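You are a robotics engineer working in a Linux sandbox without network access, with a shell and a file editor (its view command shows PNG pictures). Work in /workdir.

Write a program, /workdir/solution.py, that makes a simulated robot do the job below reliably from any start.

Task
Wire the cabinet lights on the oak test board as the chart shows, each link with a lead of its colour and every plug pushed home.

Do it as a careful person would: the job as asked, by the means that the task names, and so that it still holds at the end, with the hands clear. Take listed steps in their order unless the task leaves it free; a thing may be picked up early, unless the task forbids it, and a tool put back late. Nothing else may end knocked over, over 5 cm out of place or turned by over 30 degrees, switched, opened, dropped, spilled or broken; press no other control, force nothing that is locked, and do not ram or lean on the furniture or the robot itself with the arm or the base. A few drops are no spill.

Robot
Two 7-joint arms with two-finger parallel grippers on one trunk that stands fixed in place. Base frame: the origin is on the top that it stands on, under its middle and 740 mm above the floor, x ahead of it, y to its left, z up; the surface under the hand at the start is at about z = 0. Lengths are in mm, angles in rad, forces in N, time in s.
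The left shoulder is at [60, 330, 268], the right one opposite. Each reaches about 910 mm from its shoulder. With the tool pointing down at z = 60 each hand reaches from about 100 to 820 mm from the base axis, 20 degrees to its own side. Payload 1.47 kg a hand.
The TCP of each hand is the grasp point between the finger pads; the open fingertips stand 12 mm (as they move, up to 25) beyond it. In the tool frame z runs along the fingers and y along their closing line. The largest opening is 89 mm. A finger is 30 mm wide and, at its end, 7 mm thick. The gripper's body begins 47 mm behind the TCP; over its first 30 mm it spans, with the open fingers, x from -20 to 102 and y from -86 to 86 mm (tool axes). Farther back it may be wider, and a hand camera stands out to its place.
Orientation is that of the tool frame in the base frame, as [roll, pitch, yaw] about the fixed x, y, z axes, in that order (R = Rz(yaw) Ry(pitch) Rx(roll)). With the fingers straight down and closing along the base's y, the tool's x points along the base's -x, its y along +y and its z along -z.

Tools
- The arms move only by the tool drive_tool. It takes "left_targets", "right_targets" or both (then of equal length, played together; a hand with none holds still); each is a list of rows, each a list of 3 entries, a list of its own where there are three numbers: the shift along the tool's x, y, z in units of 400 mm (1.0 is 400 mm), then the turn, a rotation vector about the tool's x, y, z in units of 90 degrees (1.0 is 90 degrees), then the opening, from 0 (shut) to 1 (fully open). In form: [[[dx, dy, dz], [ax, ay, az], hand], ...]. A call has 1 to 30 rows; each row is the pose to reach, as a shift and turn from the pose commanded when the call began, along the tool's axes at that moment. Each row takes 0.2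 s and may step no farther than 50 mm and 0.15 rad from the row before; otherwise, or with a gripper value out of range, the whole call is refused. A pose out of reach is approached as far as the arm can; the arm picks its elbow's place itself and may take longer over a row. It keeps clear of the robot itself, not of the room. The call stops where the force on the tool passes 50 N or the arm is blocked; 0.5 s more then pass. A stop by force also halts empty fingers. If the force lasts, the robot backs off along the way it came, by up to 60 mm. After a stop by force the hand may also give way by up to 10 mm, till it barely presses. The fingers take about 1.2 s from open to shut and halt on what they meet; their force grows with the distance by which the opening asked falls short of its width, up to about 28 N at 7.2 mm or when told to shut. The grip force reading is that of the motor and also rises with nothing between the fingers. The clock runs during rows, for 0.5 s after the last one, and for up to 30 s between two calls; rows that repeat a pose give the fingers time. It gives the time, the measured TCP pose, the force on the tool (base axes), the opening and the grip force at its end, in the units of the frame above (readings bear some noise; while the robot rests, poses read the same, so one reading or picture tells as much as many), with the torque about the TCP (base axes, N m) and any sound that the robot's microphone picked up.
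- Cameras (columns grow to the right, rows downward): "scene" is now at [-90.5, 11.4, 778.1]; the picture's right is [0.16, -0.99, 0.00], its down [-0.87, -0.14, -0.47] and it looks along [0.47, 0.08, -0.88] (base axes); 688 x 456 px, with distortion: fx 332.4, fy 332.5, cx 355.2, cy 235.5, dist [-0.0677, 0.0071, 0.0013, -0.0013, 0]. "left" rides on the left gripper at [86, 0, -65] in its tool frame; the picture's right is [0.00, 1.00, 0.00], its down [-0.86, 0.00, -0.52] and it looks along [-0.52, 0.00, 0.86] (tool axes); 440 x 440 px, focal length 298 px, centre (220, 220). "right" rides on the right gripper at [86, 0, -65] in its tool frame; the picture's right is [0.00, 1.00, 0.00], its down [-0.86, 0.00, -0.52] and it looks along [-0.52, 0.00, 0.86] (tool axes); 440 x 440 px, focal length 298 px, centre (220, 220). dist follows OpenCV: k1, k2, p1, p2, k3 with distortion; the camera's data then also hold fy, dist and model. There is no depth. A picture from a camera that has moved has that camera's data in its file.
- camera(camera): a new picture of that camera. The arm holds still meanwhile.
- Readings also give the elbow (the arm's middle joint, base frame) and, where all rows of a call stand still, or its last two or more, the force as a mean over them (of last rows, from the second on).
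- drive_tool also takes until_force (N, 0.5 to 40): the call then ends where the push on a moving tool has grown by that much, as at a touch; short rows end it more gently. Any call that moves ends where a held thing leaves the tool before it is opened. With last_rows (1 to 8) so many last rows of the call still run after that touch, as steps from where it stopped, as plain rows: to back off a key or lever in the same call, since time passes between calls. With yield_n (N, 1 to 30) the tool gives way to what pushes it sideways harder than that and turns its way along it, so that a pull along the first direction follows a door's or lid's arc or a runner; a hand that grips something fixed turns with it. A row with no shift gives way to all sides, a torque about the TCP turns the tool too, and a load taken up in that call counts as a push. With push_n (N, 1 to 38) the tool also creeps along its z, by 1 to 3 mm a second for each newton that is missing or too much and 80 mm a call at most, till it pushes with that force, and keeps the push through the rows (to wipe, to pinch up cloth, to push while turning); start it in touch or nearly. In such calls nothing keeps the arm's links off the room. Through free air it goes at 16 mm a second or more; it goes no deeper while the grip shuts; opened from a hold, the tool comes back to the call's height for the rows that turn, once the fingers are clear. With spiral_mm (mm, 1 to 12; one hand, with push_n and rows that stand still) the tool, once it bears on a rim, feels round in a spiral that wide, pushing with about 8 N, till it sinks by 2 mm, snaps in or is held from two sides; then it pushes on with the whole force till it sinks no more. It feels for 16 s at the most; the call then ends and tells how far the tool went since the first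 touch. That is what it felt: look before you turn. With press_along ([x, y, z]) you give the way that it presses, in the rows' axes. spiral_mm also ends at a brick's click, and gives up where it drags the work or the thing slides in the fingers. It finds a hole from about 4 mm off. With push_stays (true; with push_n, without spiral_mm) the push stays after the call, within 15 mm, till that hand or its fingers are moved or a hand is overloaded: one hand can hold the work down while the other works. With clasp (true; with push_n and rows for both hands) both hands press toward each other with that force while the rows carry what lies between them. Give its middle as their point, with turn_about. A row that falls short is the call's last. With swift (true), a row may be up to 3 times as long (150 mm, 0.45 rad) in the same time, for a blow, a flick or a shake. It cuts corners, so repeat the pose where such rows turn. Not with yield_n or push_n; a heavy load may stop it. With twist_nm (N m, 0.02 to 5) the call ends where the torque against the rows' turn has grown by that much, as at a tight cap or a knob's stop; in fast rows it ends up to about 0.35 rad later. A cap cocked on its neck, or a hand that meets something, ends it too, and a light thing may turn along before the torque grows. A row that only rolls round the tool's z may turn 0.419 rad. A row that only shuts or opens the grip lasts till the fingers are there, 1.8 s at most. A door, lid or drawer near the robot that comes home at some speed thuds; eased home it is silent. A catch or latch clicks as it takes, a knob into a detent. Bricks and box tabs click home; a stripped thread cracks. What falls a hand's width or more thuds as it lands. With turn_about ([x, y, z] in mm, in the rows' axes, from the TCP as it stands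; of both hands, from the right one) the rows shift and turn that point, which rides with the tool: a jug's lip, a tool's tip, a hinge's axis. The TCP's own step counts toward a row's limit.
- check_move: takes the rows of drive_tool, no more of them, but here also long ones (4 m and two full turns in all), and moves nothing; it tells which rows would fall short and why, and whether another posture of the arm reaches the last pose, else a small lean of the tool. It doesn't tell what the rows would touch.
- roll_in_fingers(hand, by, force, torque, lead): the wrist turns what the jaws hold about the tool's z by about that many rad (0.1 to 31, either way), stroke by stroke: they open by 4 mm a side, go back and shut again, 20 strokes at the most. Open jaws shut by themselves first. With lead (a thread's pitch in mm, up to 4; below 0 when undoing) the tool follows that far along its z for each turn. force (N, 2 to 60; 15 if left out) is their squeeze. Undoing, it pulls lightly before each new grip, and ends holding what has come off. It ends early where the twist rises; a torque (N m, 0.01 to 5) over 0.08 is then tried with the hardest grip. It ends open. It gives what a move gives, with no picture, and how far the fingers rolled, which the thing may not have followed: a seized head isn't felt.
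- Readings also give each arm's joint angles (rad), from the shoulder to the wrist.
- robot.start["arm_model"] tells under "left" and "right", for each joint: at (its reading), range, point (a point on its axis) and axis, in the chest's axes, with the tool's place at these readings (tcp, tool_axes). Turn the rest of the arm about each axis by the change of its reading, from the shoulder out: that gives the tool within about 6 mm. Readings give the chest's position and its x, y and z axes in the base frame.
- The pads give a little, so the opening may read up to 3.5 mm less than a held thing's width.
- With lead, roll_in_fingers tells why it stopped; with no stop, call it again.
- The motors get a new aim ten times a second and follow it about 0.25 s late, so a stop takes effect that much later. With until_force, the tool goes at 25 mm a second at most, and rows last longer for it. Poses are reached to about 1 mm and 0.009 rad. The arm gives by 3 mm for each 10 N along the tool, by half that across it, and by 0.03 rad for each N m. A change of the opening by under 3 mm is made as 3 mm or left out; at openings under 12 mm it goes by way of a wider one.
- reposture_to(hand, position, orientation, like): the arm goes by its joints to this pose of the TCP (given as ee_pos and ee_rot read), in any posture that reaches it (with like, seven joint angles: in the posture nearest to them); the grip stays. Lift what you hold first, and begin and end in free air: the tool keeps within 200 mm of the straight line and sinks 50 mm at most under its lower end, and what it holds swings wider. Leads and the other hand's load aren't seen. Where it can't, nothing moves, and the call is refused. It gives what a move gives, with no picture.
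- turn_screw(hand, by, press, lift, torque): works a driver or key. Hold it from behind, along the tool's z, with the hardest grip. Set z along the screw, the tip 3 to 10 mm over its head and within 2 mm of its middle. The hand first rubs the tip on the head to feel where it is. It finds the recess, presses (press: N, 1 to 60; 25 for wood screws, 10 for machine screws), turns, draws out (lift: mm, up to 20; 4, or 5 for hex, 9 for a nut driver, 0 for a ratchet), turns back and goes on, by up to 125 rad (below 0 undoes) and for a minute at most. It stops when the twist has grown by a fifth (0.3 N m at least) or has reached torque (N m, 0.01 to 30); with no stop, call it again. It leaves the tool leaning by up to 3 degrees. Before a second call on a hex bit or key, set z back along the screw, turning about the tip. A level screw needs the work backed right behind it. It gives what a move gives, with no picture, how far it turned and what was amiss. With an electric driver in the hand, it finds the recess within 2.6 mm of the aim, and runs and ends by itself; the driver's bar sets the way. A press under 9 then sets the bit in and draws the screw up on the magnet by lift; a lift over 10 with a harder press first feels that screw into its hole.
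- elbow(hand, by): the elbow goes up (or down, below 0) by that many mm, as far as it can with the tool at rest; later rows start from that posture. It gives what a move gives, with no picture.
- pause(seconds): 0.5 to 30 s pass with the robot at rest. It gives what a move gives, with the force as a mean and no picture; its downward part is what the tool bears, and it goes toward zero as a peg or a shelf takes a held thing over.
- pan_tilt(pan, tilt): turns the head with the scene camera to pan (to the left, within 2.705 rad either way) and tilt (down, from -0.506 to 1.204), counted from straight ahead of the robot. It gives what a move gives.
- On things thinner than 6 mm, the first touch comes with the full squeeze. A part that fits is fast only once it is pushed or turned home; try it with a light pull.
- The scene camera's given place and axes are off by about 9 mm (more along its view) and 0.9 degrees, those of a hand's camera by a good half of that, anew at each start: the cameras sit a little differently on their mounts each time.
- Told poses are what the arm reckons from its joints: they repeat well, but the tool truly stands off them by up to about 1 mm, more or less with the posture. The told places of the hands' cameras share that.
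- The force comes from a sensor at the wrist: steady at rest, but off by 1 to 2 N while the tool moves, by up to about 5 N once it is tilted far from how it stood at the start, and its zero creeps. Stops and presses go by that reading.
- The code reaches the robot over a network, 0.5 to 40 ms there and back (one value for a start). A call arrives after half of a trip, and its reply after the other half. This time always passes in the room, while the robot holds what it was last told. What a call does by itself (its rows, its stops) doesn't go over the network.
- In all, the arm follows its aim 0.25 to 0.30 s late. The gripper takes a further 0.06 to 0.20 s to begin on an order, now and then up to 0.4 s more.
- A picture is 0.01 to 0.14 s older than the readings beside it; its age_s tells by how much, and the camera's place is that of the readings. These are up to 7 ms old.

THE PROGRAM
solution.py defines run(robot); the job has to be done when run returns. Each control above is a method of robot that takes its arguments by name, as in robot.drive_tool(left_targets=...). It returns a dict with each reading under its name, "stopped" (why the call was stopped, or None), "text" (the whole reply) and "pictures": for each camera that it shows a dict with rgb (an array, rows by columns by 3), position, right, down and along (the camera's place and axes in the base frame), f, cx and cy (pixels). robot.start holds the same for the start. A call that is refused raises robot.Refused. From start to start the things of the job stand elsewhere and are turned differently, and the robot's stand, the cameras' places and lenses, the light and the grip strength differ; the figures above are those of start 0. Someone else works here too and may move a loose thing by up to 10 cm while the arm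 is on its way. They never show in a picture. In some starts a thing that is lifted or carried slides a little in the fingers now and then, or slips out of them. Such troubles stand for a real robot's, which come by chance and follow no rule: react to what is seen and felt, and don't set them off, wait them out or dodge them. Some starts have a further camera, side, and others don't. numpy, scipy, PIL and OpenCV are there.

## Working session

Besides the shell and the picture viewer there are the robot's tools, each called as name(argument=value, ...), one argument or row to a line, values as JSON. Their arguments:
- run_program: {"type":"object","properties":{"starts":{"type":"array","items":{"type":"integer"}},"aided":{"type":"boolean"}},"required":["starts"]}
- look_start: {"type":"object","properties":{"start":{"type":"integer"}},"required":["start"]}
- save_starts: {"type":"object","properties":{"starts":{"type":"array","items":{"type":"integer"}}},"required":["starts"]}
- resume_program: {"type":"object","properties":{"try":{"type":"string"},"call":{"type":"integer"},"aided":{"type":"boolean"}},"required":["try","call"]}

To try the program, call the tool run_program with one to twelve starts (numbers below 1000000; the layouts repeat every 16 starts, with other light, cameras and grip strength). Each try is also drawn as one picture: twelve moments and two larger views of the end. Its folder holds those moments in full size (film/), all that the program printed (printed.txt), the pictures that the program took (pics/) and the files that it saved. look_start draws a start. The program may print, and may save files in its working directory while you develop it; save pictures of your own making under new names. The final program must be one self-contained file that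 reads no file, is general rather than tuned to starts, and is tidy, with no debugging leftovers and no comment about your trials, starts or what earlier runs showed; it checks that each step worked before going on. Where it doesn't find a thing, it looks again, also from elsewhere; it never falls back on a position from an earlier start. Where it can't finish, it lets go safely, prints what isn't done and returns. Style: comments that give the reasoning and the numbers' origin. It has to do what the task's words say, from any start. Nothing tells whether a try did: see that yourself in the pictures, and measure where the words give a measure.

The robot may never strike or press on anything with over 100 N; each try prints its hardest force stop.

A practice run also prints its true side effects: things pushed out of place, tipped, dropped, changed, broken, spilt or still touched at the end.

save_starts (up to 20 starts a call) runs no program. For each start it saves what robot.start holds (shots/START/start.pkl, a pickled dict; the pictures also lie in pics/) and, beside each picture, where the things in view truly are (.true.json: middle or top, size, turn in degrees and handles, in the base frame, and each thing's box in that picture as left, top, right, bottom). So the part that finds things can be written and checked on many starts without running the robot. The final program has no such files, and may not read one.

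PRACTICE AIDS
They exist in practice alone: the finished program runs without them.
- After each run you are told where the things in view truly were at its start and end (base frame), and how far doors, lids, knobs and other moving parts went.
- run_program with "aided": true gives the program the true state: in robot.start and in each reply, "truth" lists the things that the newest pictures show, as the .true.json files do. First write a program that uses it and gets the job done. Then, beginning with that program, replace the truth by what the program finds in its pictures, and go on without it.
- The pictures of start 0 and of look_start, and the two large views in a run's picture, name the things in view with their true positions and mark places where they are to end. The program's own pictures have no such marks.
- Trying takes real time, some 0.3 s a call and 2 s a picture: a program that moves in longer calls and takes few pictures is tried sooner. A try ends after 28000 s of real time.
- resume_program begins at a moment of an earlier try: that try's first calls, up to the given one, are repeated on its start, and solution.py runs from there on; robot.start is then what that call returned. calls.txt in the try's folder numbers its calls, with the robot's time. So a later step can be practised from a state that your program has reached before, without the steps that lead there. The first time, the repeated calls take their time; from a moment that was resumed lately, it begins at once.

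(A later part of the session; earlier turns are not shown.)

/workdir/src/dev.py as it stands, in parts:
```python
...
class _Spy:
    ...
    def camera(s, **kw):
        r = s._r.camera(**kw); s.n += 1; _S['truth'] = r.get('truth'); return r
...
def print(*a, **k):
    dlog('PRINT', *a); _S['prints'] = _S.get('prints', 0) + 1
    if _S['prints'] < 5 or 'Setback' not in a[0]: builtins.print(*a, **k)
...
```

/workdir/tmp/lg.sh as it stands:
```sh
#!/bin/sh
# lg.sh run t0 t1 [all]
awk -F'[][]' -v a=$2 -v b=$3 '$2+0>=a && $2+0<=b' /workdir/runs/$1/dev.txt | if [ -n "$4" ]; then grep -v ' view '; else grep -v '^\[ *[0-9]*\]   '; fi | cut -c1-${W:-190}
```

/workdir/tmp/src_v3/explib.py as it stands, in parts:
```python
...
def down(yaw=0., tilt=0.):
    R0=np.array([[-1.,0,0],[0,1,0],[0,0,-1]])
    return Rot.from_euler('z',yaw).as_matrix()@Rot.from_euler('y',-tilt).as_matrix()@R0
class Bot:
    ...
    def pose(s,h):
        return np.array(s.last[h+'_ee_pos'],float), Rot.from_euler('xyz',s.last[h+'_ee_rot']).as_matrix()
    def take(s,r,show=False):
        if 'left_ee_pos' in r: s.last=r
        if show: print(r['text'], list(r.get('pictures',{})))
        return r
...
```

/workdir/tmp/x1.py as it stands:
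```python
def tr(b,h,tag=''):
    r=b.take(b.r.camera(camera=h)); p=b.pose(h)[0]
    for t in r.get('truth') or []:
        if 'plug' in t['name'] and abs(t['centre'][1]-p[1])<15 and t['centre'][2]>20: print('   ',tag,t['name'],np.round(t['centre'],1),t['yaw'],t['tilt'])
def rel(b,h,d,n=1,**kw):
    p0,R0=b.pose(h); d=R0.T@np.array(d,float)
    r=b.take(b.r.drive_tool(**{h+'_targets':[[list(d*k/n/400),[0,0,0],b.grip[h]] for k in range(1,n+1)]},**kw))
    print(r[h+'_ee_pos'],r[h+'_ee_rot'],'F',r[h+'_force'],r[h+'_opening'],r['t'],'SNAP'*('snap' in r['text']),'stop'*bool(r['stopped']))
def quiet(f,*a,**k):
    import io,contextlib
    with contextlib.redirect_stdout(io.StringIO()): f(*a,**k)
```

```bash
cd /workdir && W=150 tmp/lg.sh 018_start28 0 2000 | grep -v -e SURVEY -e CLOSE -e CROSS -e CAL -e REPOST -e TOOK -e 'PRESSED.*u -4[678]' | head -90; echo; W=150 tmp/lg.sh 018_start26 0 2000 | grep -v -e SURVEY -e CLOSE -e CROSS -e CAL -e REPOST -e TOOK -e 'PRESSED.*u -4[678]'| head -90
```

```text
[   14] BOARD True [443.3, -61.3] [([439.3, -64.2], -0.09), ([439.1, -64.7], 0.01)]
[   34] UNWEAVE ('r4', ['r2'])
[   34] MOVE r3 -> PARK call 41
[   40] DOWN left [383.1, 156.0] 13.6 along -7.0 open 23 height 0.0
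[   51] LAID [387.5, 178.5]
[   62] UNWEAVE ('r4', ['r2'])
[   62] MOVE r4 -> PARK call 66
[   69] DOWN left [338.8, 38.6] -27.7 along -7.0 open 23 height 0.1
[   82] LAID [369.0, 122.9]
[   93] UNWEAVE ('r2', ['r4'])
[   93] MOVE r3 -> PARK call 91
[   99] DOWN left [380.6, 176.2] 20.2 along -7.0 open 23 height 0.1
[  110] LAID [380.2, 204.6]
[  120] UNWEAVE None
[  127] UNWEAVE ('r2', ['r4'])
[  127] MOVE r2 -> PARK call 128
[  134] DOWN left [397.0, 97.5] 13.6 along -7.0 open 23 height 0.7
[  147] LAID [380.8, 175.2]
[  157] UNWEAVE None
[  164] UNWEAVE None
[  170] UNWEAVE None
[  170] MOVE b10 -> HOB IN call 177
[  176] DOWN right [388.0, -103.3] -10.4 along -7.0 open 23 height 0.3
[  192] PLUGGED HOB IN right
[  195] MOVE y0 -> SENSOR OUT call 191
[  203] DOWN left [321.1, 257.0] -1.1 along -7.0 open 23 height 0.3
[  221] PLUGGED SENSOR OUT left
[  223] MOVE r4 -> DIMMER OUT call 205
[  231] DOWN left [361.6, 122.7] 1.4 along -7.0 open 23 height 0.0
[  250] PLUGGED DIMMER OUT left
[  254] MOVE y1 -> DIMMER SENSOR call 222
[  263] DOWN left [324.3, 203.4] -32.3 along -7.0 open 23 height 0.0
[  281] PLUGGED DIMMER SENSOR left
[  291] MOVE b7 -> SINK IN call 245
[  301] DOWN right [409.3, -408.2] 16.6 along -10.0 open 34 height -0.2
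[  319] PLUGGED SINK IN right
[  322] MOVE b11 -> PARK call 259
[  330] DOWN right [374.5, -141.0] -6.0 along -7.0 open 23 height 0.3
[  339] LAID [391.3, -109.4]
[  341] MOVE b6 -> PARK call 272
[  350] DOWN right [374.8, -356.1] 28.6 along -7.0 open 23 height 0.3
[  360] LAID [390.9, -424.4]
[  362] MOVE b9 -> WINDOW IN call 285
[  370] DOWN right [363.7, -269.5] -31.4 along -7.0 open 23 height 0.3
[  389] PLUGGED WINDOW IN right
[  391] MOVE b8 -> SPLITTER 3 call 299
[  400] DOWN right [396.1, -224.1] 8.7 along -7.0 open 23 height 0.4
[  417] PLUGGED SPLITTER 3 right
[  421] MOVE b11 -> SPLITTER 1 call 316
[  430] DOWN right [384.8, -109.1] 0.9 along -7.0 open 23 height 0.2
[  448] PLUGGED SPLITTER 1 right
[  452] MOVE b6 -> SPLITTER 2 call 332
[  460] DOWN right [383.3, -423.9] -2.9 along -7.0 open 23 height 0.2
[  482] PLUGGED SPLITTER 2 right
[  486] MOVE r5 -> SPLITTER IN call 349
[  490] PULL CLEAR
[  495] DOWN right [314.6, -44.6] -35.7 along -40.0 open 16 height 0.4
[  497] PULL [-28.4, 20.4]
[  506] LAID [299.4, -24.6]
[  518] MOVE r5 -> SPLITTER IN call 374
[  527] DOWN right [303.5, -74.4] -51.9 along -7.0 open 23 height 13.5
[  527] PRINT Setback: SPLITTER IN: something lies over the plug.
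[  542] MOVE r2 -> DIMMER IN call 395
[  547] PULL CLEAR
[  552] DOWN left [355.0, 156.9] 31.2 along -36.0 open 16 height 0.1
[  554] PULL [-29.9, -18.2]
[  559] PRINT Setback: DIMMER IN: a hand didn't arrive (stopped in row 6 (left hand): the force on the tool changed by as much as was asked; the comma
[  567] PRINT The plug has come out of DIMMER SENSOR.
[  575] MOVE r3 -> DRIVER OUT call 420
[  585] DOWN left [343.3, 178.5] 9.6 along -7.0 open 23 height 0.3
[  603] PLUGGED DRIVER OUT left
[  605] MOVE y1 -> PARK call 434
[  614] DOWN left [311.4, 84.7] -56.0 along -7.0 open 23 height 0.1
[  631] LAID [391.8, 294.6]
[  633] MOVE r2 -> DIMMER IN call 447
[  643] DOWN left [357.4, 158.5] -86.3 along -7.0 open 23 height 0.0
[  661] PLUGGED DIMMER IN left
[  665] MOVE y1 -> DIMMER SENSOR call 464
[  670] PULL CLEAR
[  674] DOWN left [322.3, 224.1] 17.9 along -36.0 open 16 height 0.1
[  676] PULL [-33.3, -10.7]
[  678] PRINT Setback: DIMMER SENSOR: a hand didn't arrive (stopped in row 3 (left hand): the force on the tool changed by as much as was asked; the c
[  687] MOVE r5 -> SPLITTER IN call 481
[  691] PULL CLEAR
[  697] DOWN right [279.7, -52.1] -55.2 along -44.0 open 16 height 0.7
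[  698] PULL [-8.6, 79.5]
[  717] MOVE r5 -> SPLITTER IN call 504
[  728] DOWN right [289.0, -11.8] -57.7 along -7.0 open 23 height 0.4
[  770] PRESSED SPLITTER IN right u -52.0 opening 6.4 
[  787] LAID [369.2, -149.7]

[   14] BOARD True [489.8, -62.2] [([489.2, -63.5], 0.17), ([486.6, -64.8], 0.01)]
[   34] UNWEAVE ('b9', ['b11'])
[   34] MOVE b10 -> PARK call 41
[   41] DOWN right [422.2, -239.7] 24.0 along -7.0 open 23 height 0.5
[   52] LAID [418.2, -218.5]
[   63] UNWEAVE ('b9', ['b11'])
[   63] MOVE b9 -> PARK call 66
[   70] DOWN right [434.0, -366.1] -26.3 along -7.0 open 23 height 0.3
[   84] LAID [441.7, -259.1]
[   95] UNWEAVE ('b9', ['b10'])
[   95] MOVE b7 -> PARK call 91
[  101] DOWN right [426.4, -185.1] 12.1 along -7.0 open 23 height 4.2
[  113] LAID [403.4, -157.7]
[  124] UNWEAVE ('b9', ['b10'])
[  124] MOVE b9 -> PARK call 117
[  129] DOWN right [431.1, -261.8] 6.9 along -7.0 open 23 height 0.3
[  142] LAID [419.6, -185.7]
[  152] UNWEAVE ('b10', ['b9'])
[  152] MOVE b7 -> PARK call 142
[  159] DOWN right [399.0, -165.1] 26.3 along -7.0 open 23 height 4.8
[  167] PRINT Setback: SPLITTER 1: a hand didn't arrive (stopped in row 8 (right hand): the force on the tool changed by as much as was asked; the com
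[  183] UNWEAVE ('b10', ['b9'])
[  183] MOVE b7 -> PARK call 168
[  190] DOWN right [378.7, -167.4] 14.4 along -7.0 open 23 height 3.2
[  199] PRINT Setback: SPLITTER 1: a hand didn't arrive (stopped in row 1 (right hand): the force on the tool changed by as much as was asked; the com
[  215] UNWEAVE ('b10', ['b9'])
[  215] MOVE b6 -> PARK call 195
[  222] DOWN right [373.5, -147.4] -23.8 along -7.0 open 34 height -0.1
[  234] LAID [399.2, -135.9]
[  246] UNWEAVE ('b10', ['b9'])
[  246] MOVE b10 -> PARK call 220
[  252] DOWN right [414.8, -226.4] 29.4 along -7.0 open 23 height 0.1
[  266] LAID [351.6, -179.6]
[  277] UNWEAVE ('b10', ['b9'])
[  277] MOVE b10 -> PARK call 245
[  285] DOWN right [349.0, -187.8] 55.4 along -7.0 open 23 height 0.3
[  298] LAID [399.2, -233.3]
[  309] UNWEAVE ('b10', ['b9'])
[  309] MOVE b10 -> PARK call 270
[  316] DOWN right [397.6, -237.5] 24.6 along -7.0 open 23 height 0.2
[  329] LAID [352.7, -181.3]
[  341] UNWEAVE ('b10', ['b9'])
[  341] MOVE b10 -> PARK call 295
[  348] DOWN right [351.3, -188.9] 53.1 along -7.0 open 23 height 0.5
[  360] LAID [400.6, -235.6]
[  371] UNWEAVE ('b10', ['b9'])
[  371] MOVE b10 -> PARK call 320
[  378] DOWN right [398.0, -238.9] 24.0 along -7.0 open 23 height 0.2
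[  391] LAID [350.9, -179.2]
[  393] MOVE r4 -> DIMMER IN call 333
[  402] DOWN left [427.7, 66.4] 9.0 along -7.0 open 23 height 0.0
[  419] PLUGGED DIMMER IN left
[  421] MOVE r3 -> DIMMER OUT call 347
[  431] DOWN left [432.5, -7.7] 25.4 along -7.0 open 23 height 0.0
[  447] PLUGGED DIMMER OUT left
[  450] MOVE b8 -> SINK IN call 361
[  459] DOWN right [384.5, -421.8] -32.3 along -7.0 open 23 height 0.4
[  476] PLUGGED SINK IN right
[  480] MOVE b9 -> SPLITTER 2 call 377
[  491] DOWN right [410.8, -206.8] 55.7 along -7.0 open 23 height 0.3
[  507] PLUGGED SPLITTER 2 right
[  509] MOVE b11 -> WINDOW IN call 391
[  518] DOWN right [450.5, -290.5] 21.9 along -7.0 open 23 height 0.3
[  537] PLUGGED WINDOW IN right
[  539] MOVE b10 -> SPLITTER 3 call 405
[  550] DOWN right [347.4, -191.2] 58.3 along -7.0 open 23 height 0.4
[  569] PLUGGED SPLITTER 3 right
[  570] MOVE b6 -> SPLITTER 1 call 419
[  579] DOWN right [390.8, -138.3] 0.9 along -7.0 open 23 height 0.2
[  597] PLUGGED SPLITTER 1 right
[  599] MOVE y0 -> SENSOR OUT call 433
[  608] DOWN left [437.7, 244.1] -37.7 along -7.0 open 23 height 0.2
[  626] PLUGGED SENSOR OUT left
[  628] MOVE y1 -> PARK call 447
[  637] DOWN left [399.5, 196.1] -37.7 along -7.0 open 23 height -0.1
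[  649] LAID [440.4, 295.2]
[  651] MOVE r5 -> DRIVER OUT call 460
[  659] DOWN left [418.8, 128.4] 6.0 along -7.0 open 23 height -0.1
[  676] PLUGGED DRIVER OUT left
[  678] MOVE y1 -> DIMMER SENSOR call 474
[  687] DOWN left [431.9, 293.3] 0.9 along -7.0 open 23 height 0.2
[  708] PLUGGED DIMMER SENSOR left
[  710] MOVE r2 -> PARK call 488
[  718] DOWN right [458.7, -64.2] 17.9 along -7.0 open 23 height 0.2
[  728] LAID [439.6, -25.8]
[  730] MOVE b7 -> HOB IN call 501
[  740] DOWN right [391.9, -112.8] 73.3 along -7.0 open 23 height 0.4
[  779] LAID [372.5, -64.4]
[  779] PRINT Setback: HOB IN: the plug didn't snap in.
[  782] MOVE b7 -> HOB IN call 528
```

```bash
cd /workdir && grep SURVEY runs/018_start28/dev.txt | cut -c1-20 | tr '\n' ' '; python3 tmp/rv.py 018_start28 '[0,4,15,17,18,19,20,21,23]' '(400,-260)' nodraw
```

```text
[   25] SURVEY 0 y0( [   53] SURVEY 1 y0( [   84] SURVEY 2 y0( [  112] SURVEY 3 y0( [  149] SURVEY 4 y0( [  195] SURVEY 5 y0( [  223] SURVEY 6 y1( [  254] SURVEY 7 y1( [  291] SURVEY 8 r2( [  322] SURVEY 9 r2( [  341] SURVEY 10 r2 [  362] SURVEY 11 r2 [  391] SURVEY 12 r2 [  421] SURVEY 13 r2 [  452] SURVEY 14 r2 [  486] SURVEY 15 r2 [  518] SURVEY 16 r2 [  542] SURVEY 17 r2 [  575] SURVEY 18 y1 [  605] SURVEY 19 y1 [  633] SURVEY 20 y1 [  665] SURVEY 21 y1 [  687] SURVEY 22 y1 [  717] SURVEY 23 y1 [  791] SURVEY 24 y1 [  819] SURVEY 25 y1 [  841] SURVEY 26 y1 [  870] SURVEY 27  [  981] SURVEY 28  
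```

View /workdir/tmp/a.png

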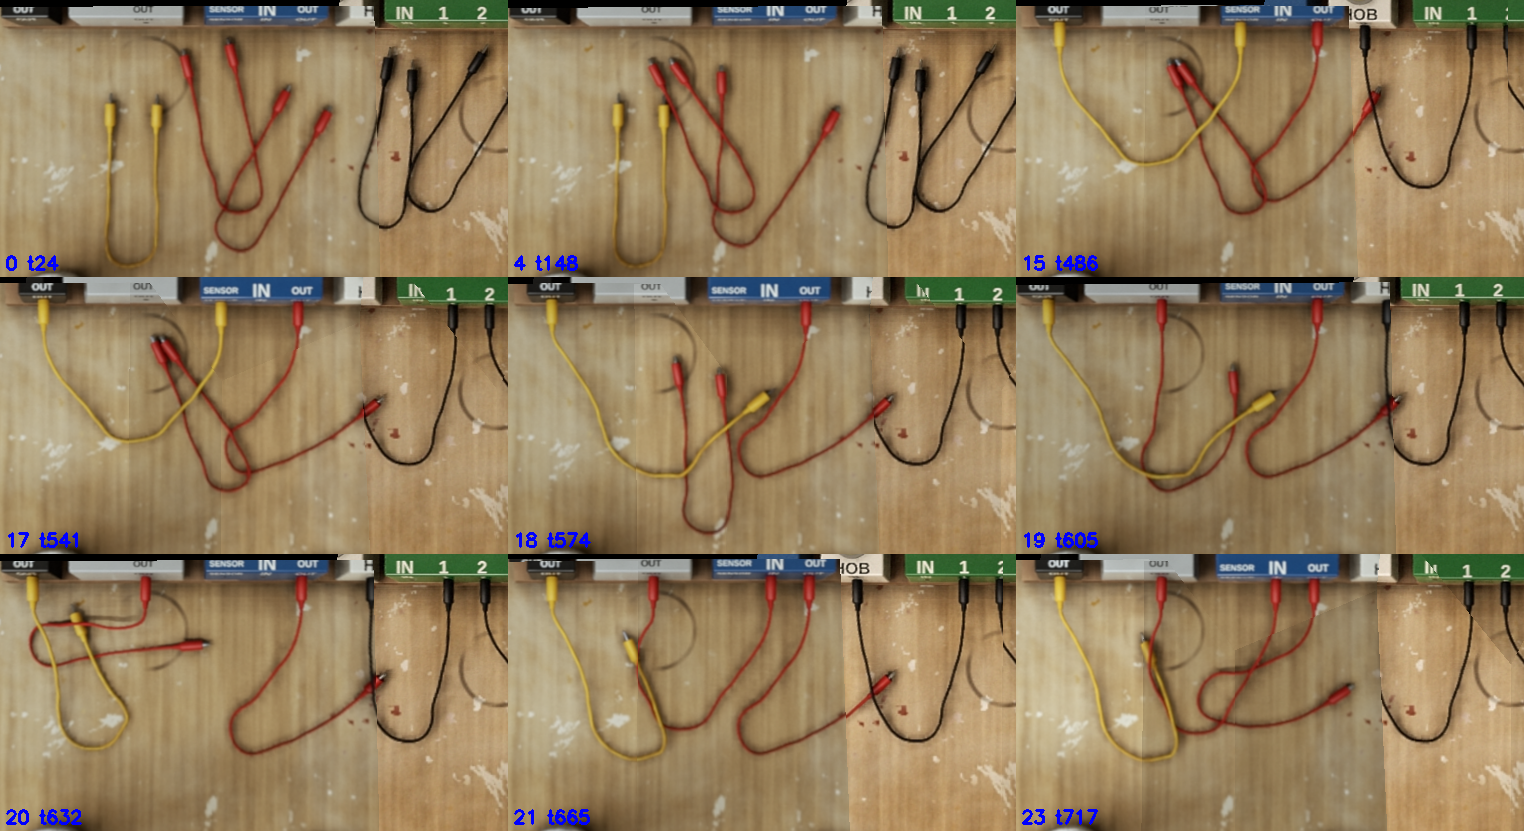

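```bash
cd /workdir && grep -h -e spiral_mm -e PRESSED -e "MOVE" runs/018_start27/dev.txt | sed -e "s/{'push_n.*5.0}//" -e 's/stopped in row 10 (.* hand): it sank and bears again, or is held from two sides/SANK/' -e "s/the [a-z]* tool went since the first touch//" | cut -c1-150 | head -100
```

```text
[   40] MOVE b9 -> PARK call 53
[   73] MOVE b9 -> PARK call 78
[   98] MOVE b9 -> PARK call 102
[  125] MOVE b10 -> PARK call 128
[  153] MOVE b9 -> PARK call 153
[  182] MOVE b9 -> PARK call 179
[  214] MOVE b9 -> PARK call 204
[  246] MOVE b9 -> PARK call 232
[  276] MOVE b9 -> PARK call 257
[  306] MOVE b9 -> PARK call 283
[  338] MOVE b9 -> PARK call 310
[  367] MOVE b9 -> PARK call 336
[  388] MOVE r3 -> DIMMER OUT call 349
[  406]   #358 10  l [422.4, 18.1, 55.7] F[-0.5, -0.3, -0.5] op12.8 el [275] SANK [': [9.4, -0.4, 0.6]', 'heard: snap']
[  419] MOVE y0 -> SENSOR OUT call 365
[  440]   #374 10  l [422.5, 339.3, 54.7] F[-0.3, 0.2, -0.9] op12.8 el [329] SANK [': [11.8, -0.2, 0.2]', 'heard: snap']
[  448] MOVE b7 -> SINK IN call 379
[  469]   #388 10  r [424.9, -470.2, 55.6] F[-1.5, -0.6, 0.7] op12.8 el [-347] SANK [': [10.8, -0.4, 0.9]']
[  479] PRESSED SINK IN right u -47.7 opening 6.0 
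[  499] MOVE r4 -> DIMMER IN call 406
[  520]   #415 10  l [421.9, 63.9, 54.7] F[-0.5, -0.2, -0.1] op12.8 el [276] SANK [': [9.3, -0.4, 0.1]', 'heard: snap']
[  530] MOVE r5 -> DRIVER OUT call 420
[  550]   #429 10  l [420.4, 203.9, 54.4] F[-1.1, -0.4, 0.2] op12.1 el [307] SANK [': [8.4, -0.4, 0.1]', 'heard: snap']
[  558] MOVE y1 -> DIMMER SENSOR call 434
[  583]   #443 10  l [422.6, 110.5, 54.1] F[-1.3, -0.4, -0.6] op12.4 el [285] SANK [': [10.7, -0.2, -0.6]', 'heard: snap']
[  590] MOVE b6 -> SPLITTER 2 call 448
[  616]   #457 10  r [424.9, -237.2, 55.7] F[-1.2, -0.7, 0.3] op12.8 el [-315] SANK [': [8.6, 0.0, 0.6]', 'heard: snap']
[  624] MOVE b7 -> SINK IN call 462
[  646]   #471 10  r [424.9, -470.0, 55.2] F[-1.6, -0.9, 0.7] op12.8 el [-346] SANK [': [8.1, 0.1, 0.4]']
[  657] PRESSED SINK IN right u -47.0 opening 6.5 
[  678] MOVE b11 -> WINDOW IN call 489
[  703]   #499 10  r [425.0, -367.9, 59.5] F[-1.4, -0.9, 0.9] op12.4 el [-336] SANK [': [10.5, 0.2, 0.9]']
[  713] PRESSED WINDOW IN right u -47.1 opening 6.0 
[  732] MOVE b8 -> SPLITTER 1 call 517
[  752]   #526 10  r [425.1, -193.1, 55.7] F[-1.3, -1.1, 1.1] op12.4 el [-317] SANK [': [8.4, -0.1, 0.5]']
[  762] PRESSED SPLITTER 1 right u -45.7 opening 6.0 SNAP
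[  767] MOVE b10 -> SPLITTER 3 call 535
[  782] MOVE b11 -> WINDOW IN call 547
[  801]   #556 10  r [424.9, -368.4, 55.4] F[-1.6, -1.3, 0.8] op12.8 el [-335] SANK [': [6.1, 0.0, 0.5]']
[  810] PRESSED WINDOW IN right u -47.9 opening 6.5 
[  830] MOVE b11 -> WINDOW IN call 574
[  850]   #583 10  r [424.9, -368.2, 55.6] F[-1.2, -1.4, 0.8] op12.8 el [-334] SANK [': [7.5, 0.1, 0.7]']
[  859] PRESSED WINDOW IN right u -47.2 opening 6.5 
[  880] MOVE b7 -> SINK IN call 601
[  902]   #610 10  r [424.8, -470.1, 55.6] F[-0.7, -1.3, 0.5] op12.8 el [-346] SANK [': [10.3, -0.1, 0.7]', 'heard: snap']
[  910] MOVE b11 -> WINDOW IN call 615
[  932]   #624 10  r [424.8, -368.5, 55.7] F[-1.7, -1.3, -0.2] op12.8 el [-335] SANK [': [11.0, -0.4, 1.0]']
[  941] PRESSED WINDOW IN right u -46.8 opening 6.0 
[  961] MOVE b10 -> SPLITTER 3 call 642
[  986] MOVE b10 -> SPLITTER 3 call 656
[ 1011]   #665 10  r [425.1, -281.2, 55.1] F[-1.0, -0.6, -0.4] op12.8 el [-323] SANK [': [9.2, 0.1, 0.3]', 'heard: snap']
[ 1018] MOVE b9 -> PARK call 670
[ 1045] MOVE r2 -> PARK call 686
[ 1066] MOVE b9 -> HOB IN call 699
[ 1089]   #708 10  r [425.2, -65.0, 55.4] F[-1.3, -1.0, -0.1] op12.8 el [-280] SANK [': [11.3, -0.5, 0.8]']
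[ 1099] PRESSED HOB IN right u -46.6 opening 6.0 SNAP
[ 1104] MOVE r2 -> SPLITTER IN call 717
[ 1128]   #726 10  r [424.2, -148.5, 55.0] F[-2.3, -1.9, 0.7] op12.1 el [-302] SANK [': [9.1, 0.8, 0.2]', 'heard: snap']
[ 1149] MOVE b11 -> WINDOW IN call 731
[ 1169]   #740 10  r [425.0, -368.3, 55.5] F[-1.9, -1.5, 0.6] op12.8 el [-334] SANK [': [7.7, -0.2, 0.4]']
[ 1178] PRESSED WINDOW IN right u -47.6 opening 6.0 
[ 1198] MOVE b11 -> WINDOW IN call 758
[ 1219]   #767 10  r [425.0, -367.9, 55.4] F[-2.3, -1.4, 0.3] op12.4 el [-335] SANK [': [7.1, 0.1, 0.3]']
[ 1228] PRESSED WINDOW IN right u -47.9 opening 6.0 
[ 1249] MOVE b11 -> WINDOW IN call 785
[ 1272]   #794 10  r [424.6, -368.6, 55.3] F[-1.4, -1.4, 0.0] op12.8 el [-335] SANK [': [6.9, -0.5, 0.2]']
[ 1283] PRESSED WINDOW IN right u -48.4 opening 6.8 
[ 1303] MOVE b11 -> WINDOW IN call 812
[ 1323]   #821 10  r [425.0, -367.9, 55.8] F[-1.4, -1.0, 0.5] op12.4 el [-335] SANK [': [9.4, -0.4, 0.5]']
[ 1333] PRESSED WINDOW IN right u -47.2 opening 6.5 
[ 1353] MOVE b11 -> WINDOW IN call 839
[ 1375]   #848 10  r [423.6, -367.9, 55.7] F[-1.8, -0.9, -0.3] op12.8 el [-335] SANK [': [6.2, 0.2, 0.4]']
[ 1385] PRESSED WINDOW IN right u -48.1 opening 6.8 
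[ 1405] MOVE b11 -> WINDOW IN call 866
[ 1426]   #875 10  r [423.0, -368.2, 56.5] F[-2.0, -0.6, -1.1] op12.1 el [-336] SANK [': [9.2, 0.0, 1.1]']
[ 1435] PRESSED WINDOW IN right u -47.5 opening 6.8 
[ 1454] MOVE b11 -> WINDOW IN call 893
[ 1478]   #902 10  r [424.9, -368.2, 55.7] F[-2.3, -0.9, -0.1] op12.8 el [-336] SANK [': [9.7, -0.1, 0.8]']
[ 1487] PRESSED WINDOW IN right u -47.7 opening 6.0 
[ 1506] MOVE b11 -> WINDOW IN call 920
[ 1527]   #929 10  r [425.0, -367.9, 55.7] F[-1.7, -1.4, -0.6] op12.4 el [-335] SANK [': [11.0, 0.1, 0.6]']
[ 1536] PRESSED WINDOW IN right u -47.2 opening 6.0 
[ 1556] MOVE b11 -> WINDOW IN call 947
[ 1577]   #956 10  r [423.9, -368.0, 55.6] F[-1.1, -1.0, -0.2] op12.8 el [-335] SANK [': [10.1, -0.2, 0.9]']
[ 1587] PRESSED WINDOW IN right u -47.5 opening 6.8 
[ 1607] MOVE b11 -> WINDOW IN call 974
[ 1626]   #983 10  r [424.9, -368.3, 56.1] F[-1.9, -0.9, -0.4] op12.4 el [-336] SANK [': [8.7, -0.2, 1.0]']
[ 1635] PRESSED WINDOW IN right u -47.6 opening 6.8 
[ 1656] MOVE b11 -> WINDOW IN call 1001
[ 1678]   #1010 10  r [421.6, -368.1, 55.6] F[-2.0, -0.7, -0.8] op12.8 el [-336] SANK [': [9.7, 0.4, 1.1]']
[ 1687] PRESSED WINDOW IN right u -47.6 opening 6.8 
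[ 1706] MOVE b11 -> WINDOW IN call 1028
[ 1727]   #1037 10  r [425.0, -368.5, 55.9] F[-3.3, -1.1, 0.1] op12.1 el [-336] SANK [': [10.9, -0.6, 1.1]']
[ 1736] PRESSED WINDOW IN right u -45.1 opening 6.0 SNAP
[ 1753] PRESSED SENSOR OUT left u -47.7 opening 6.0 
[ 1761] PRESSED DRIVER OUT left u -47.0 opening 6.0 
[ 1770] PRESSED DIMMER SENSOR left u -46.9 opening 6.0 
[ 1778] PRESSED DIMMER IN left u -47.6 opening 6.0 
[ 1787] PRESSED DIMMER OUT left u -47.6 opening 6.0 
[ 1797] PRESSED HOB IN right u -48.1 opening 3.2 
```

```bash
cd /workdir && for s in 20 26 28 31 34; do echo $s; grep -h -B1 -e spiral_mm runs/018_start$s/dev.txt | grep -v '^--' | paste - - | grep -v 'snap' | sed -e "s/{'push_n.*5.0}//" -e 's/stopped in row 10 (.* hand): it sank and bears again, or is held from two sides/SANK/' -e "s/the [a-z]* tool went since the first touch//" -e "s/{'until_force': 3.0}//" -e 's/stopped in row//' | cut -c1-260; done
```

```text
20
[  462]   #280 20  r [414.9, -137.7, 54.7] F[-0.1, 1.4, -1.0] op12.7 el [-294]  20 (right hand): touch 	[  466]   #281 10  r [424.8, -137.2, 54.7] F[-1.7, 0.3, -0.2] op12.7 el [-290] SANK [': [7.1, 0.5, 0.2]']
[  511]   #307 20  r [410.2, -137.7, 55.0] F[0.1, -0.3, 0.1] op12.7 el [-295]  17 (right hand): touch 	[  515]   #308 10  r [415.6, -137.9, 56.7] F[-1.7, 0.1, 0.1] op12.7 el [-293] SANK [': [5.5, -0.3, 1.6]']
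26
[  749]   #509 20  r [454.8, -64.7, 55.4] F[1.1, -0.7, 0.1] op11.9 el [-274]  12 (right hand): touch 	[  752]   #510 10  r [461.5, -65.3, 56.6] F[-0.2, -0.6, 0.2] op11.9 el [-273] SANK [': [6.6, -0.6, 1.0]']
28
[  740]   #512 17  r [406.7, -149.0, 54.5] F[-1.8, 1.1, 1.4] op12.0 el [-304]  8 (right hand): touch 	[  742]   #513 10  r [413.2, -148.8, 55.0] F[-5.5, -3.0, -1.0] op12.0 el [-304]  [': [4.9, 0.5, 0.5]']
31
[  425]   #318 21  r [464.4, 35.5, 54.1] F[-1.4, -0.7, -0.1] op12.8 el [-235]  21 (right hand): touch 	[  430]   #319 10  r [475.3, 34.8, 55.3] F[-2.4, -0.5, -0.3] op12.8 el [-232] SANK [': [10.6, -0.6, 0.8]']
[  484]   #357 21  r [466.0, -93.7, 54.1] F[-1.2, 0.5, -0.5] op12.0 el [-288]  21 (right hand): touch 	[  490]   #358 10  r [474.9, -93.6, 54.5] F[-1.6, 0.3, -0.7] op12.0 el [-287] SANK [': [6.8, 0.2, 0.4]']
[  714]   #479 20  r [465.1, -268.9, 54.9] F[-0.7, 0.3, -0.4] op12.8 el [-321]  	[  718]   #480 10  r [474.8, -268.5, 55.5] F[-2.1, 0.5, 0.5] op12.8 el [-322] SANK [': [5.5, 0.0, 0.5]']
[  792]   #520 20  r [464.3, -268.7, 54.4] F[-0.9, 0.8, -0.2] op12.0 el [-322]  20 (right hand): touch 	[  797]   #521 10  r [474.8, -268.7, 55.7] F[-2.3, 0.9, -0.5] op12.0 el [-322] SANK [': [10.6, 0.1, 1.3]']
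[  878]   #561 20  r [465.5, -137.5, 53.9] F[-2.7, -0.2, -0.9] op12.0 el [-295]  	[  883]   #562 10  r [475.0, -137.6, 54.3] F[-3.0, 0.3, -0.7] op12.0 el [-294] SANK [': [7.0, 0.1, 0.3]']
[  970]   #612 21  r [458.5, -137.5, 54.9] F[-1.2, 0.7, 0.4] op12.8 el [-297]  17 (right hand): touch 	[  974]   #613 10  r [465.0, -137.7, 56.2] F[-2.2, 1.4, -0.9] op12.8 el [-298] SANK [': [6.7, -0.1, 1.0]']
[ 1019]   #639 20  r [462.1, -137.5, 54.9] F[-1.2, 1.0, -0.3] op12.8 el [-296]  19 (right hand): touch 	[ 1024]   #640 10  r [468.9, -137.4, 56.4] F[-2.0, 0.3, -1.1] op12.4 el [-296] SANK [': [6.9, 0.0, 1.5]']
34
[  212]   #178 21  r [465.4, -470.4, 54.6] F[-0.7, -0.8, -0.3] op12.8 el [-341]  21 (right hand): touch 	[  217]   #179 10  r [474.6, -470.3, 55.2] F[-1.6, -1.3, -0.7] op12.8 el [-339] SANK [': [6.7, 0.0, 0.5]']
[  429]   #289 21  r [466.1, -470.5, 54.4] F[-1.3, -0.1, 0.1] op12.8 el [-350]  21 (right hand): touch 	[  434]   #290 10  r [474.5, -470.4, 55.0] F[-2.1, -0.2, 0.6] op12.8 el [-350] SANK [': [6.7, 0.0, 0.6]']
[  565]   #357 20  r [463.9, -281.7, 54.3] F[-1.0, 0.0, 0.6] op12.8 el [-324]  20 (right hand): touch 	[  570]   #358 10  r [474.8, -281.5, 55.2] F[-1.5, -0.2, -0.3] op12.8 el [-325] SANK [': [8.6, 0.0, 0.6]']
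[  702]   #439 20  r [463.9, -369.3, 54.2] F[-0.5, -0.1, 0.4] op12.0 el [-336]  20 (right hand): touch 	[  706]   #440 10  r [474.8, -368.5, 55.3] F[-2.2, 0.0, 0.5] op12.0 el [-335] SANK [': [10.3, 0.2, 1.0]']
[  750]   #466 20  r [463.4, -369.1, 54.3] F[-0.5, -0.2, 0.0] op12.8 el [-336]  20 (right hand): touch 	[  755]   #467 10  r [474.7, -368.4, 55.1] F[-2.2, -0.2, 0.7] op12.8 el [-335] SANK [': [8.3, 0.0, 0.5]']
```

```bash
cd /workdir && cat src/explib.py tmp/x1.py > solution.py && cat >> solution.py <<'E'
def run(robot):
    b=Bot(robot); h='right' if b.pose('right')[0][2]<70 else 'left'; b.grip[h]=0
    R=down(np.pi)
    quiet(b.shut,h,18/89)
    p=b.pose(h)[0]
    r=b.take(b.r.camera(camera=h))
    c=[t['centre'] for t in r['truth'] if 'plug' in t['name'] and abs(t['centre'][1]-p[1])<15 and t['centre'][2]>20]
    print(p,c)
    x=c[0][0]-37 if c else p[0]-37
    quiet(b.go,h,[x,p[1],54.4],R,step=6); quiet(b.go,h,[x,p[1],39],R,step=6); quiet(b.shut,h,0); tr(b,h)
    rel(b,h,[0,0,0],n=2)
    for f in (8,12,16,20,24):
        rel(b,h,[0,0,0],n=10,push_n=f,press_along=[1,0,0],yield_n=1); tr(b,h)
    quiet(b.shut,h,18/89); rel(b,h,[0,0,0],n=2); tr(b,h)
E
```

```text
(no output)
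```

resume_program(
  try="018_start31",
  call=319,
  aided=true,
)

```text
start 31: the program ran to its end; ended at 456 s after 20 calls; force stops 0; side effects: none; picture: runs/022_start31/film.png
truly, at the start (base frame, mm): yellow lead middle [278.0, 374.0, 3.0]; yellow plug middle [400.0, 356.0, 7.0], turned -112.0 degrees; yellow plug middle [377.0, 300.0, 7.0], turned -112.0 degrees; red lead middle [216.0, 172.0, 4.0]; red plug middle [327.0, 221.0, 7.0], turned -79.0 degrees; red plug middle [338.0, 164.0, 7.0], turned -83.0 degrees; red lead middle [322.0, 146.0, 3.0]; red plug middle [442.0, 160.0, 7.0], turned -98.0 degrees; red plug middle [434.0, 101.0, 7.0], turned -98.0 degrees; black lead middle [305.0, -90.0, 4.0]; black plug middle [399.0, -1.0, 6.0], turned -55.0 degrees; black plug middle [417.0, -60.0, 6.0], turned -59.0 degrees; black lead middle [278.0, -96.0, 5.0]; black plug middle [404.0, -106.0, 7.0], turned -107.0 degrees; black plug middle [377.0, -165.0, 6.0], turned -117.0 degrees; black lead middle [328.0, -370.0, 3.0]
truly, at the end (base frame, mm): yellow lead middle [374.0, 326.0, 19.0]; yellow plug middle [478.0, 440.0, 36.0], turned -90.0 degrees; yellow plug middle [478.0, 211.0, 36.0], turned -91.0 degrees; red lead middle [330.0, 302.0, 12.0]; red plug middle [476.0, 305.0, 37.0], turned -90.0 degrees; red plug middle [377.0, 190.0, 6.0], turned -125.0 degrees; red lead middle [322.0, 145.0, 3.0]; red plug middle [444.0, 160.0, 7.0], turned -96.0 degrees; red plug middle [434.0, 101.0, 7.0], turned -98.0 degrees; black lead middle [344.0, -29.0, 11.0]; black plug middle [478.0, 35.0, 36.0], turned -90.0 degrees; black plug middle [437.0, -113.0, 6.0], turned -90.0 degrees; black lead middle [290.0,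 -93.0, 4.0]; black plug middle [398.0, -149.0, 7.0], turned -134.0 degrees; black plug middle [370.0, -184.0, 6.0], turned -122.0 degrees; black lead middle [340.0, -367.0, 11.0]
[475.4  34.6  55.4] [[475.0, 35.0, 36.0]]
     black plug [475.  35.  36.] -90.0 89
[438.4, 34.3, 39.1] [-3.136, 0.0, 0.0] F [-0.1, 0.1, -0.3] 6.1 440.0  
[438.5, 35.1, 38.0] [-3.14, 0.007, 0.007] F [-8.9, -0.5, -0.1] 6.1 442.6  
     black plug [476.  35.  36.] -91.0 91
[441.0, 34.7, 37.9] [3.14, 0.009, 0.011] F [-11.8, 0.1, 0.0] 6.1 445.2 SNAP 
     black plug [478.  35.  36.] -91.0 91
[441.2, 34.2, 38.3] [3.14, 0.012, 0.014] F [-15.8, 0.5, 0.0] 6.1 447.9  
     black plug [478.  35.  36.] -90.0 90
[441.1, 34.1, 38.6] [3.136, 0.016, 0.016] F [-20.2, -0.5, 0.0] 6.1 450.5  
     black plug [478.  35.  36.] -90.0 90
[441.1, 34.1, 38.6] [3.136, 0.017, 0.018] F [-24.9, -0.7, 1.5] 6.1 453.2  
     black plug [478.  35.  36.] -90.0 90
[441.0, 34.1, 38.7] [3.136, 0.017, 0.019] F [-0.7, 0.1, -0.2] 18.1 455.8  
     black plug [478.  35.  36.] -90.0 90
```

resume_program(
  try="018_start45",
  call=51,
  aided=true,
)

```text
start 45: the program ran to its end; ended at 97 s after 20 calls; force stops 0; side effects: none; picture: runs/023_start45/film.png
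truly, at the start (base frame, mm): yellow lead middle [323.0, 404.0, 3.0]; yellow plug middle [432.0, 462.0, 7.0], turned -76.0 degrees; yellow plug middle [446.0, 404.0, 7.0], turned -76.0 degrees; red lead middle [276.0, 212.0, 4.0]; red plug middle [376.0, 274.0, 7.0], turned -74.0 degrees; red plug middle [398.0, 226.0, 7.0], turned -73.0 degrees; red lead middle [339.0, 193.0, 3.0]; red plug middle [458.0, 180.0, 7.0], turned -107.0 degrees; red plug middle [440.0, 125.0, 7.0], turned -111.0 degrees; black lead middle [243.0, 50.0, 3.0]; black plug middle [364.0, 70.0, 7.0], turned -95.0 degrees; black plug middle [359.0, 11.0, 7.0], turned -95.0 degrees; black lead middle [315.0, -118.0, 3.0]; black plug middle [419.0, -51.0, 7.0], turned -71.0 degrees; black plug middle [438.0, -108.0, 7.0], turned -71.0 degrees; black lead middle [283.0, -222.0, 3.0]
truly, at the end (base frame, mm): yellow lead middle [323.0, 404.0, 3.0]; yellow plug middle [432.0, 462.0, 7.0], turned -76.0 degrees; yellow plug middle [446.0, 404.0, 7.0], turned -76.0 degrees; red lead middle [270.0, 213.0, 4.0]; red plug middle [376.0, 274.0, 7.0], turned -74.0 degrees; red plug middle [384.0, 232.0, 7.0], turned -61.0 degrees; red lead middle [344.0, 177.0, 7.0]; red plug middle [470.0, 170.0, 33.0], turned -95.0 degrees; red plug middle [441.0, 123.0, 7.0], turned -104.0 degrees; black lead middle [243.0, 50.0, 3.0]; black plug middle [364.0, 70.0, 7.0], turned -95.0 degrees; black plug middle [359.0, 11.0, 7.0], turned -95.0 degrees; black lead middle [315.0, -118.0, 3.0]; black plug middle [419.0, -51.0, 7.0], turned -71.0 degrees; black plug middle [438.0, -108.0, 7.0], turned -71.0 degrees; black lead middle [283.0, -222.0, 3.0]
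[464.7 170.5  54.4] [[471.0, 169.0, 35.0]]
     red plug [470. 170.  35.] -94.0 93
[434.5, 170.3, 38.9] [-3.139, 0.004, 0.003] F [-0.2, 0.3, 0.0] 6.1 81.8  
[434.8, 170.4, 37.5] [-3.134, 0.01, -0.002] F [-6.4, -0.3, 0.3] 6.1 84.3  
     red plug [470. 170.  34.] -95.0 95
[434.8, 170.3, 36.7] [-3.135, 0.016, -0.004] F [-12.3, -0.2, 0.6] 6.1 87.0  
     red plug [470. 170.  34.] -95.0 96
[435.0, 170.5, 36.2] [-3.133, 0.019, -0.004] F [-15.9, 0.5, 0.6] 6.1 89.6  
     red plug [470. 170.  33.] -96.0 97
[435.3, 170.7, 35.0] [-3.131, 0.024, -0.007] F [-20.1, -0.7, 0.3] 6.1 92.2  
     red plug [471. 170.  33.] -97.0 99
[436.1, 170.8, 32.3] [-3.133, 0.04, -0.011] F [-23.3, -1.2, 0.0] 6.1 94.8  
     red plug [471. 170.  31.] -99.0 103
[435.9, 170.8, 32.5] [-3.133, 0.04, -0.011] F [0.1, -0.3, 0.1] 17.9 97.2  
     red plug [470. 170.  33.] -95.0 97
```

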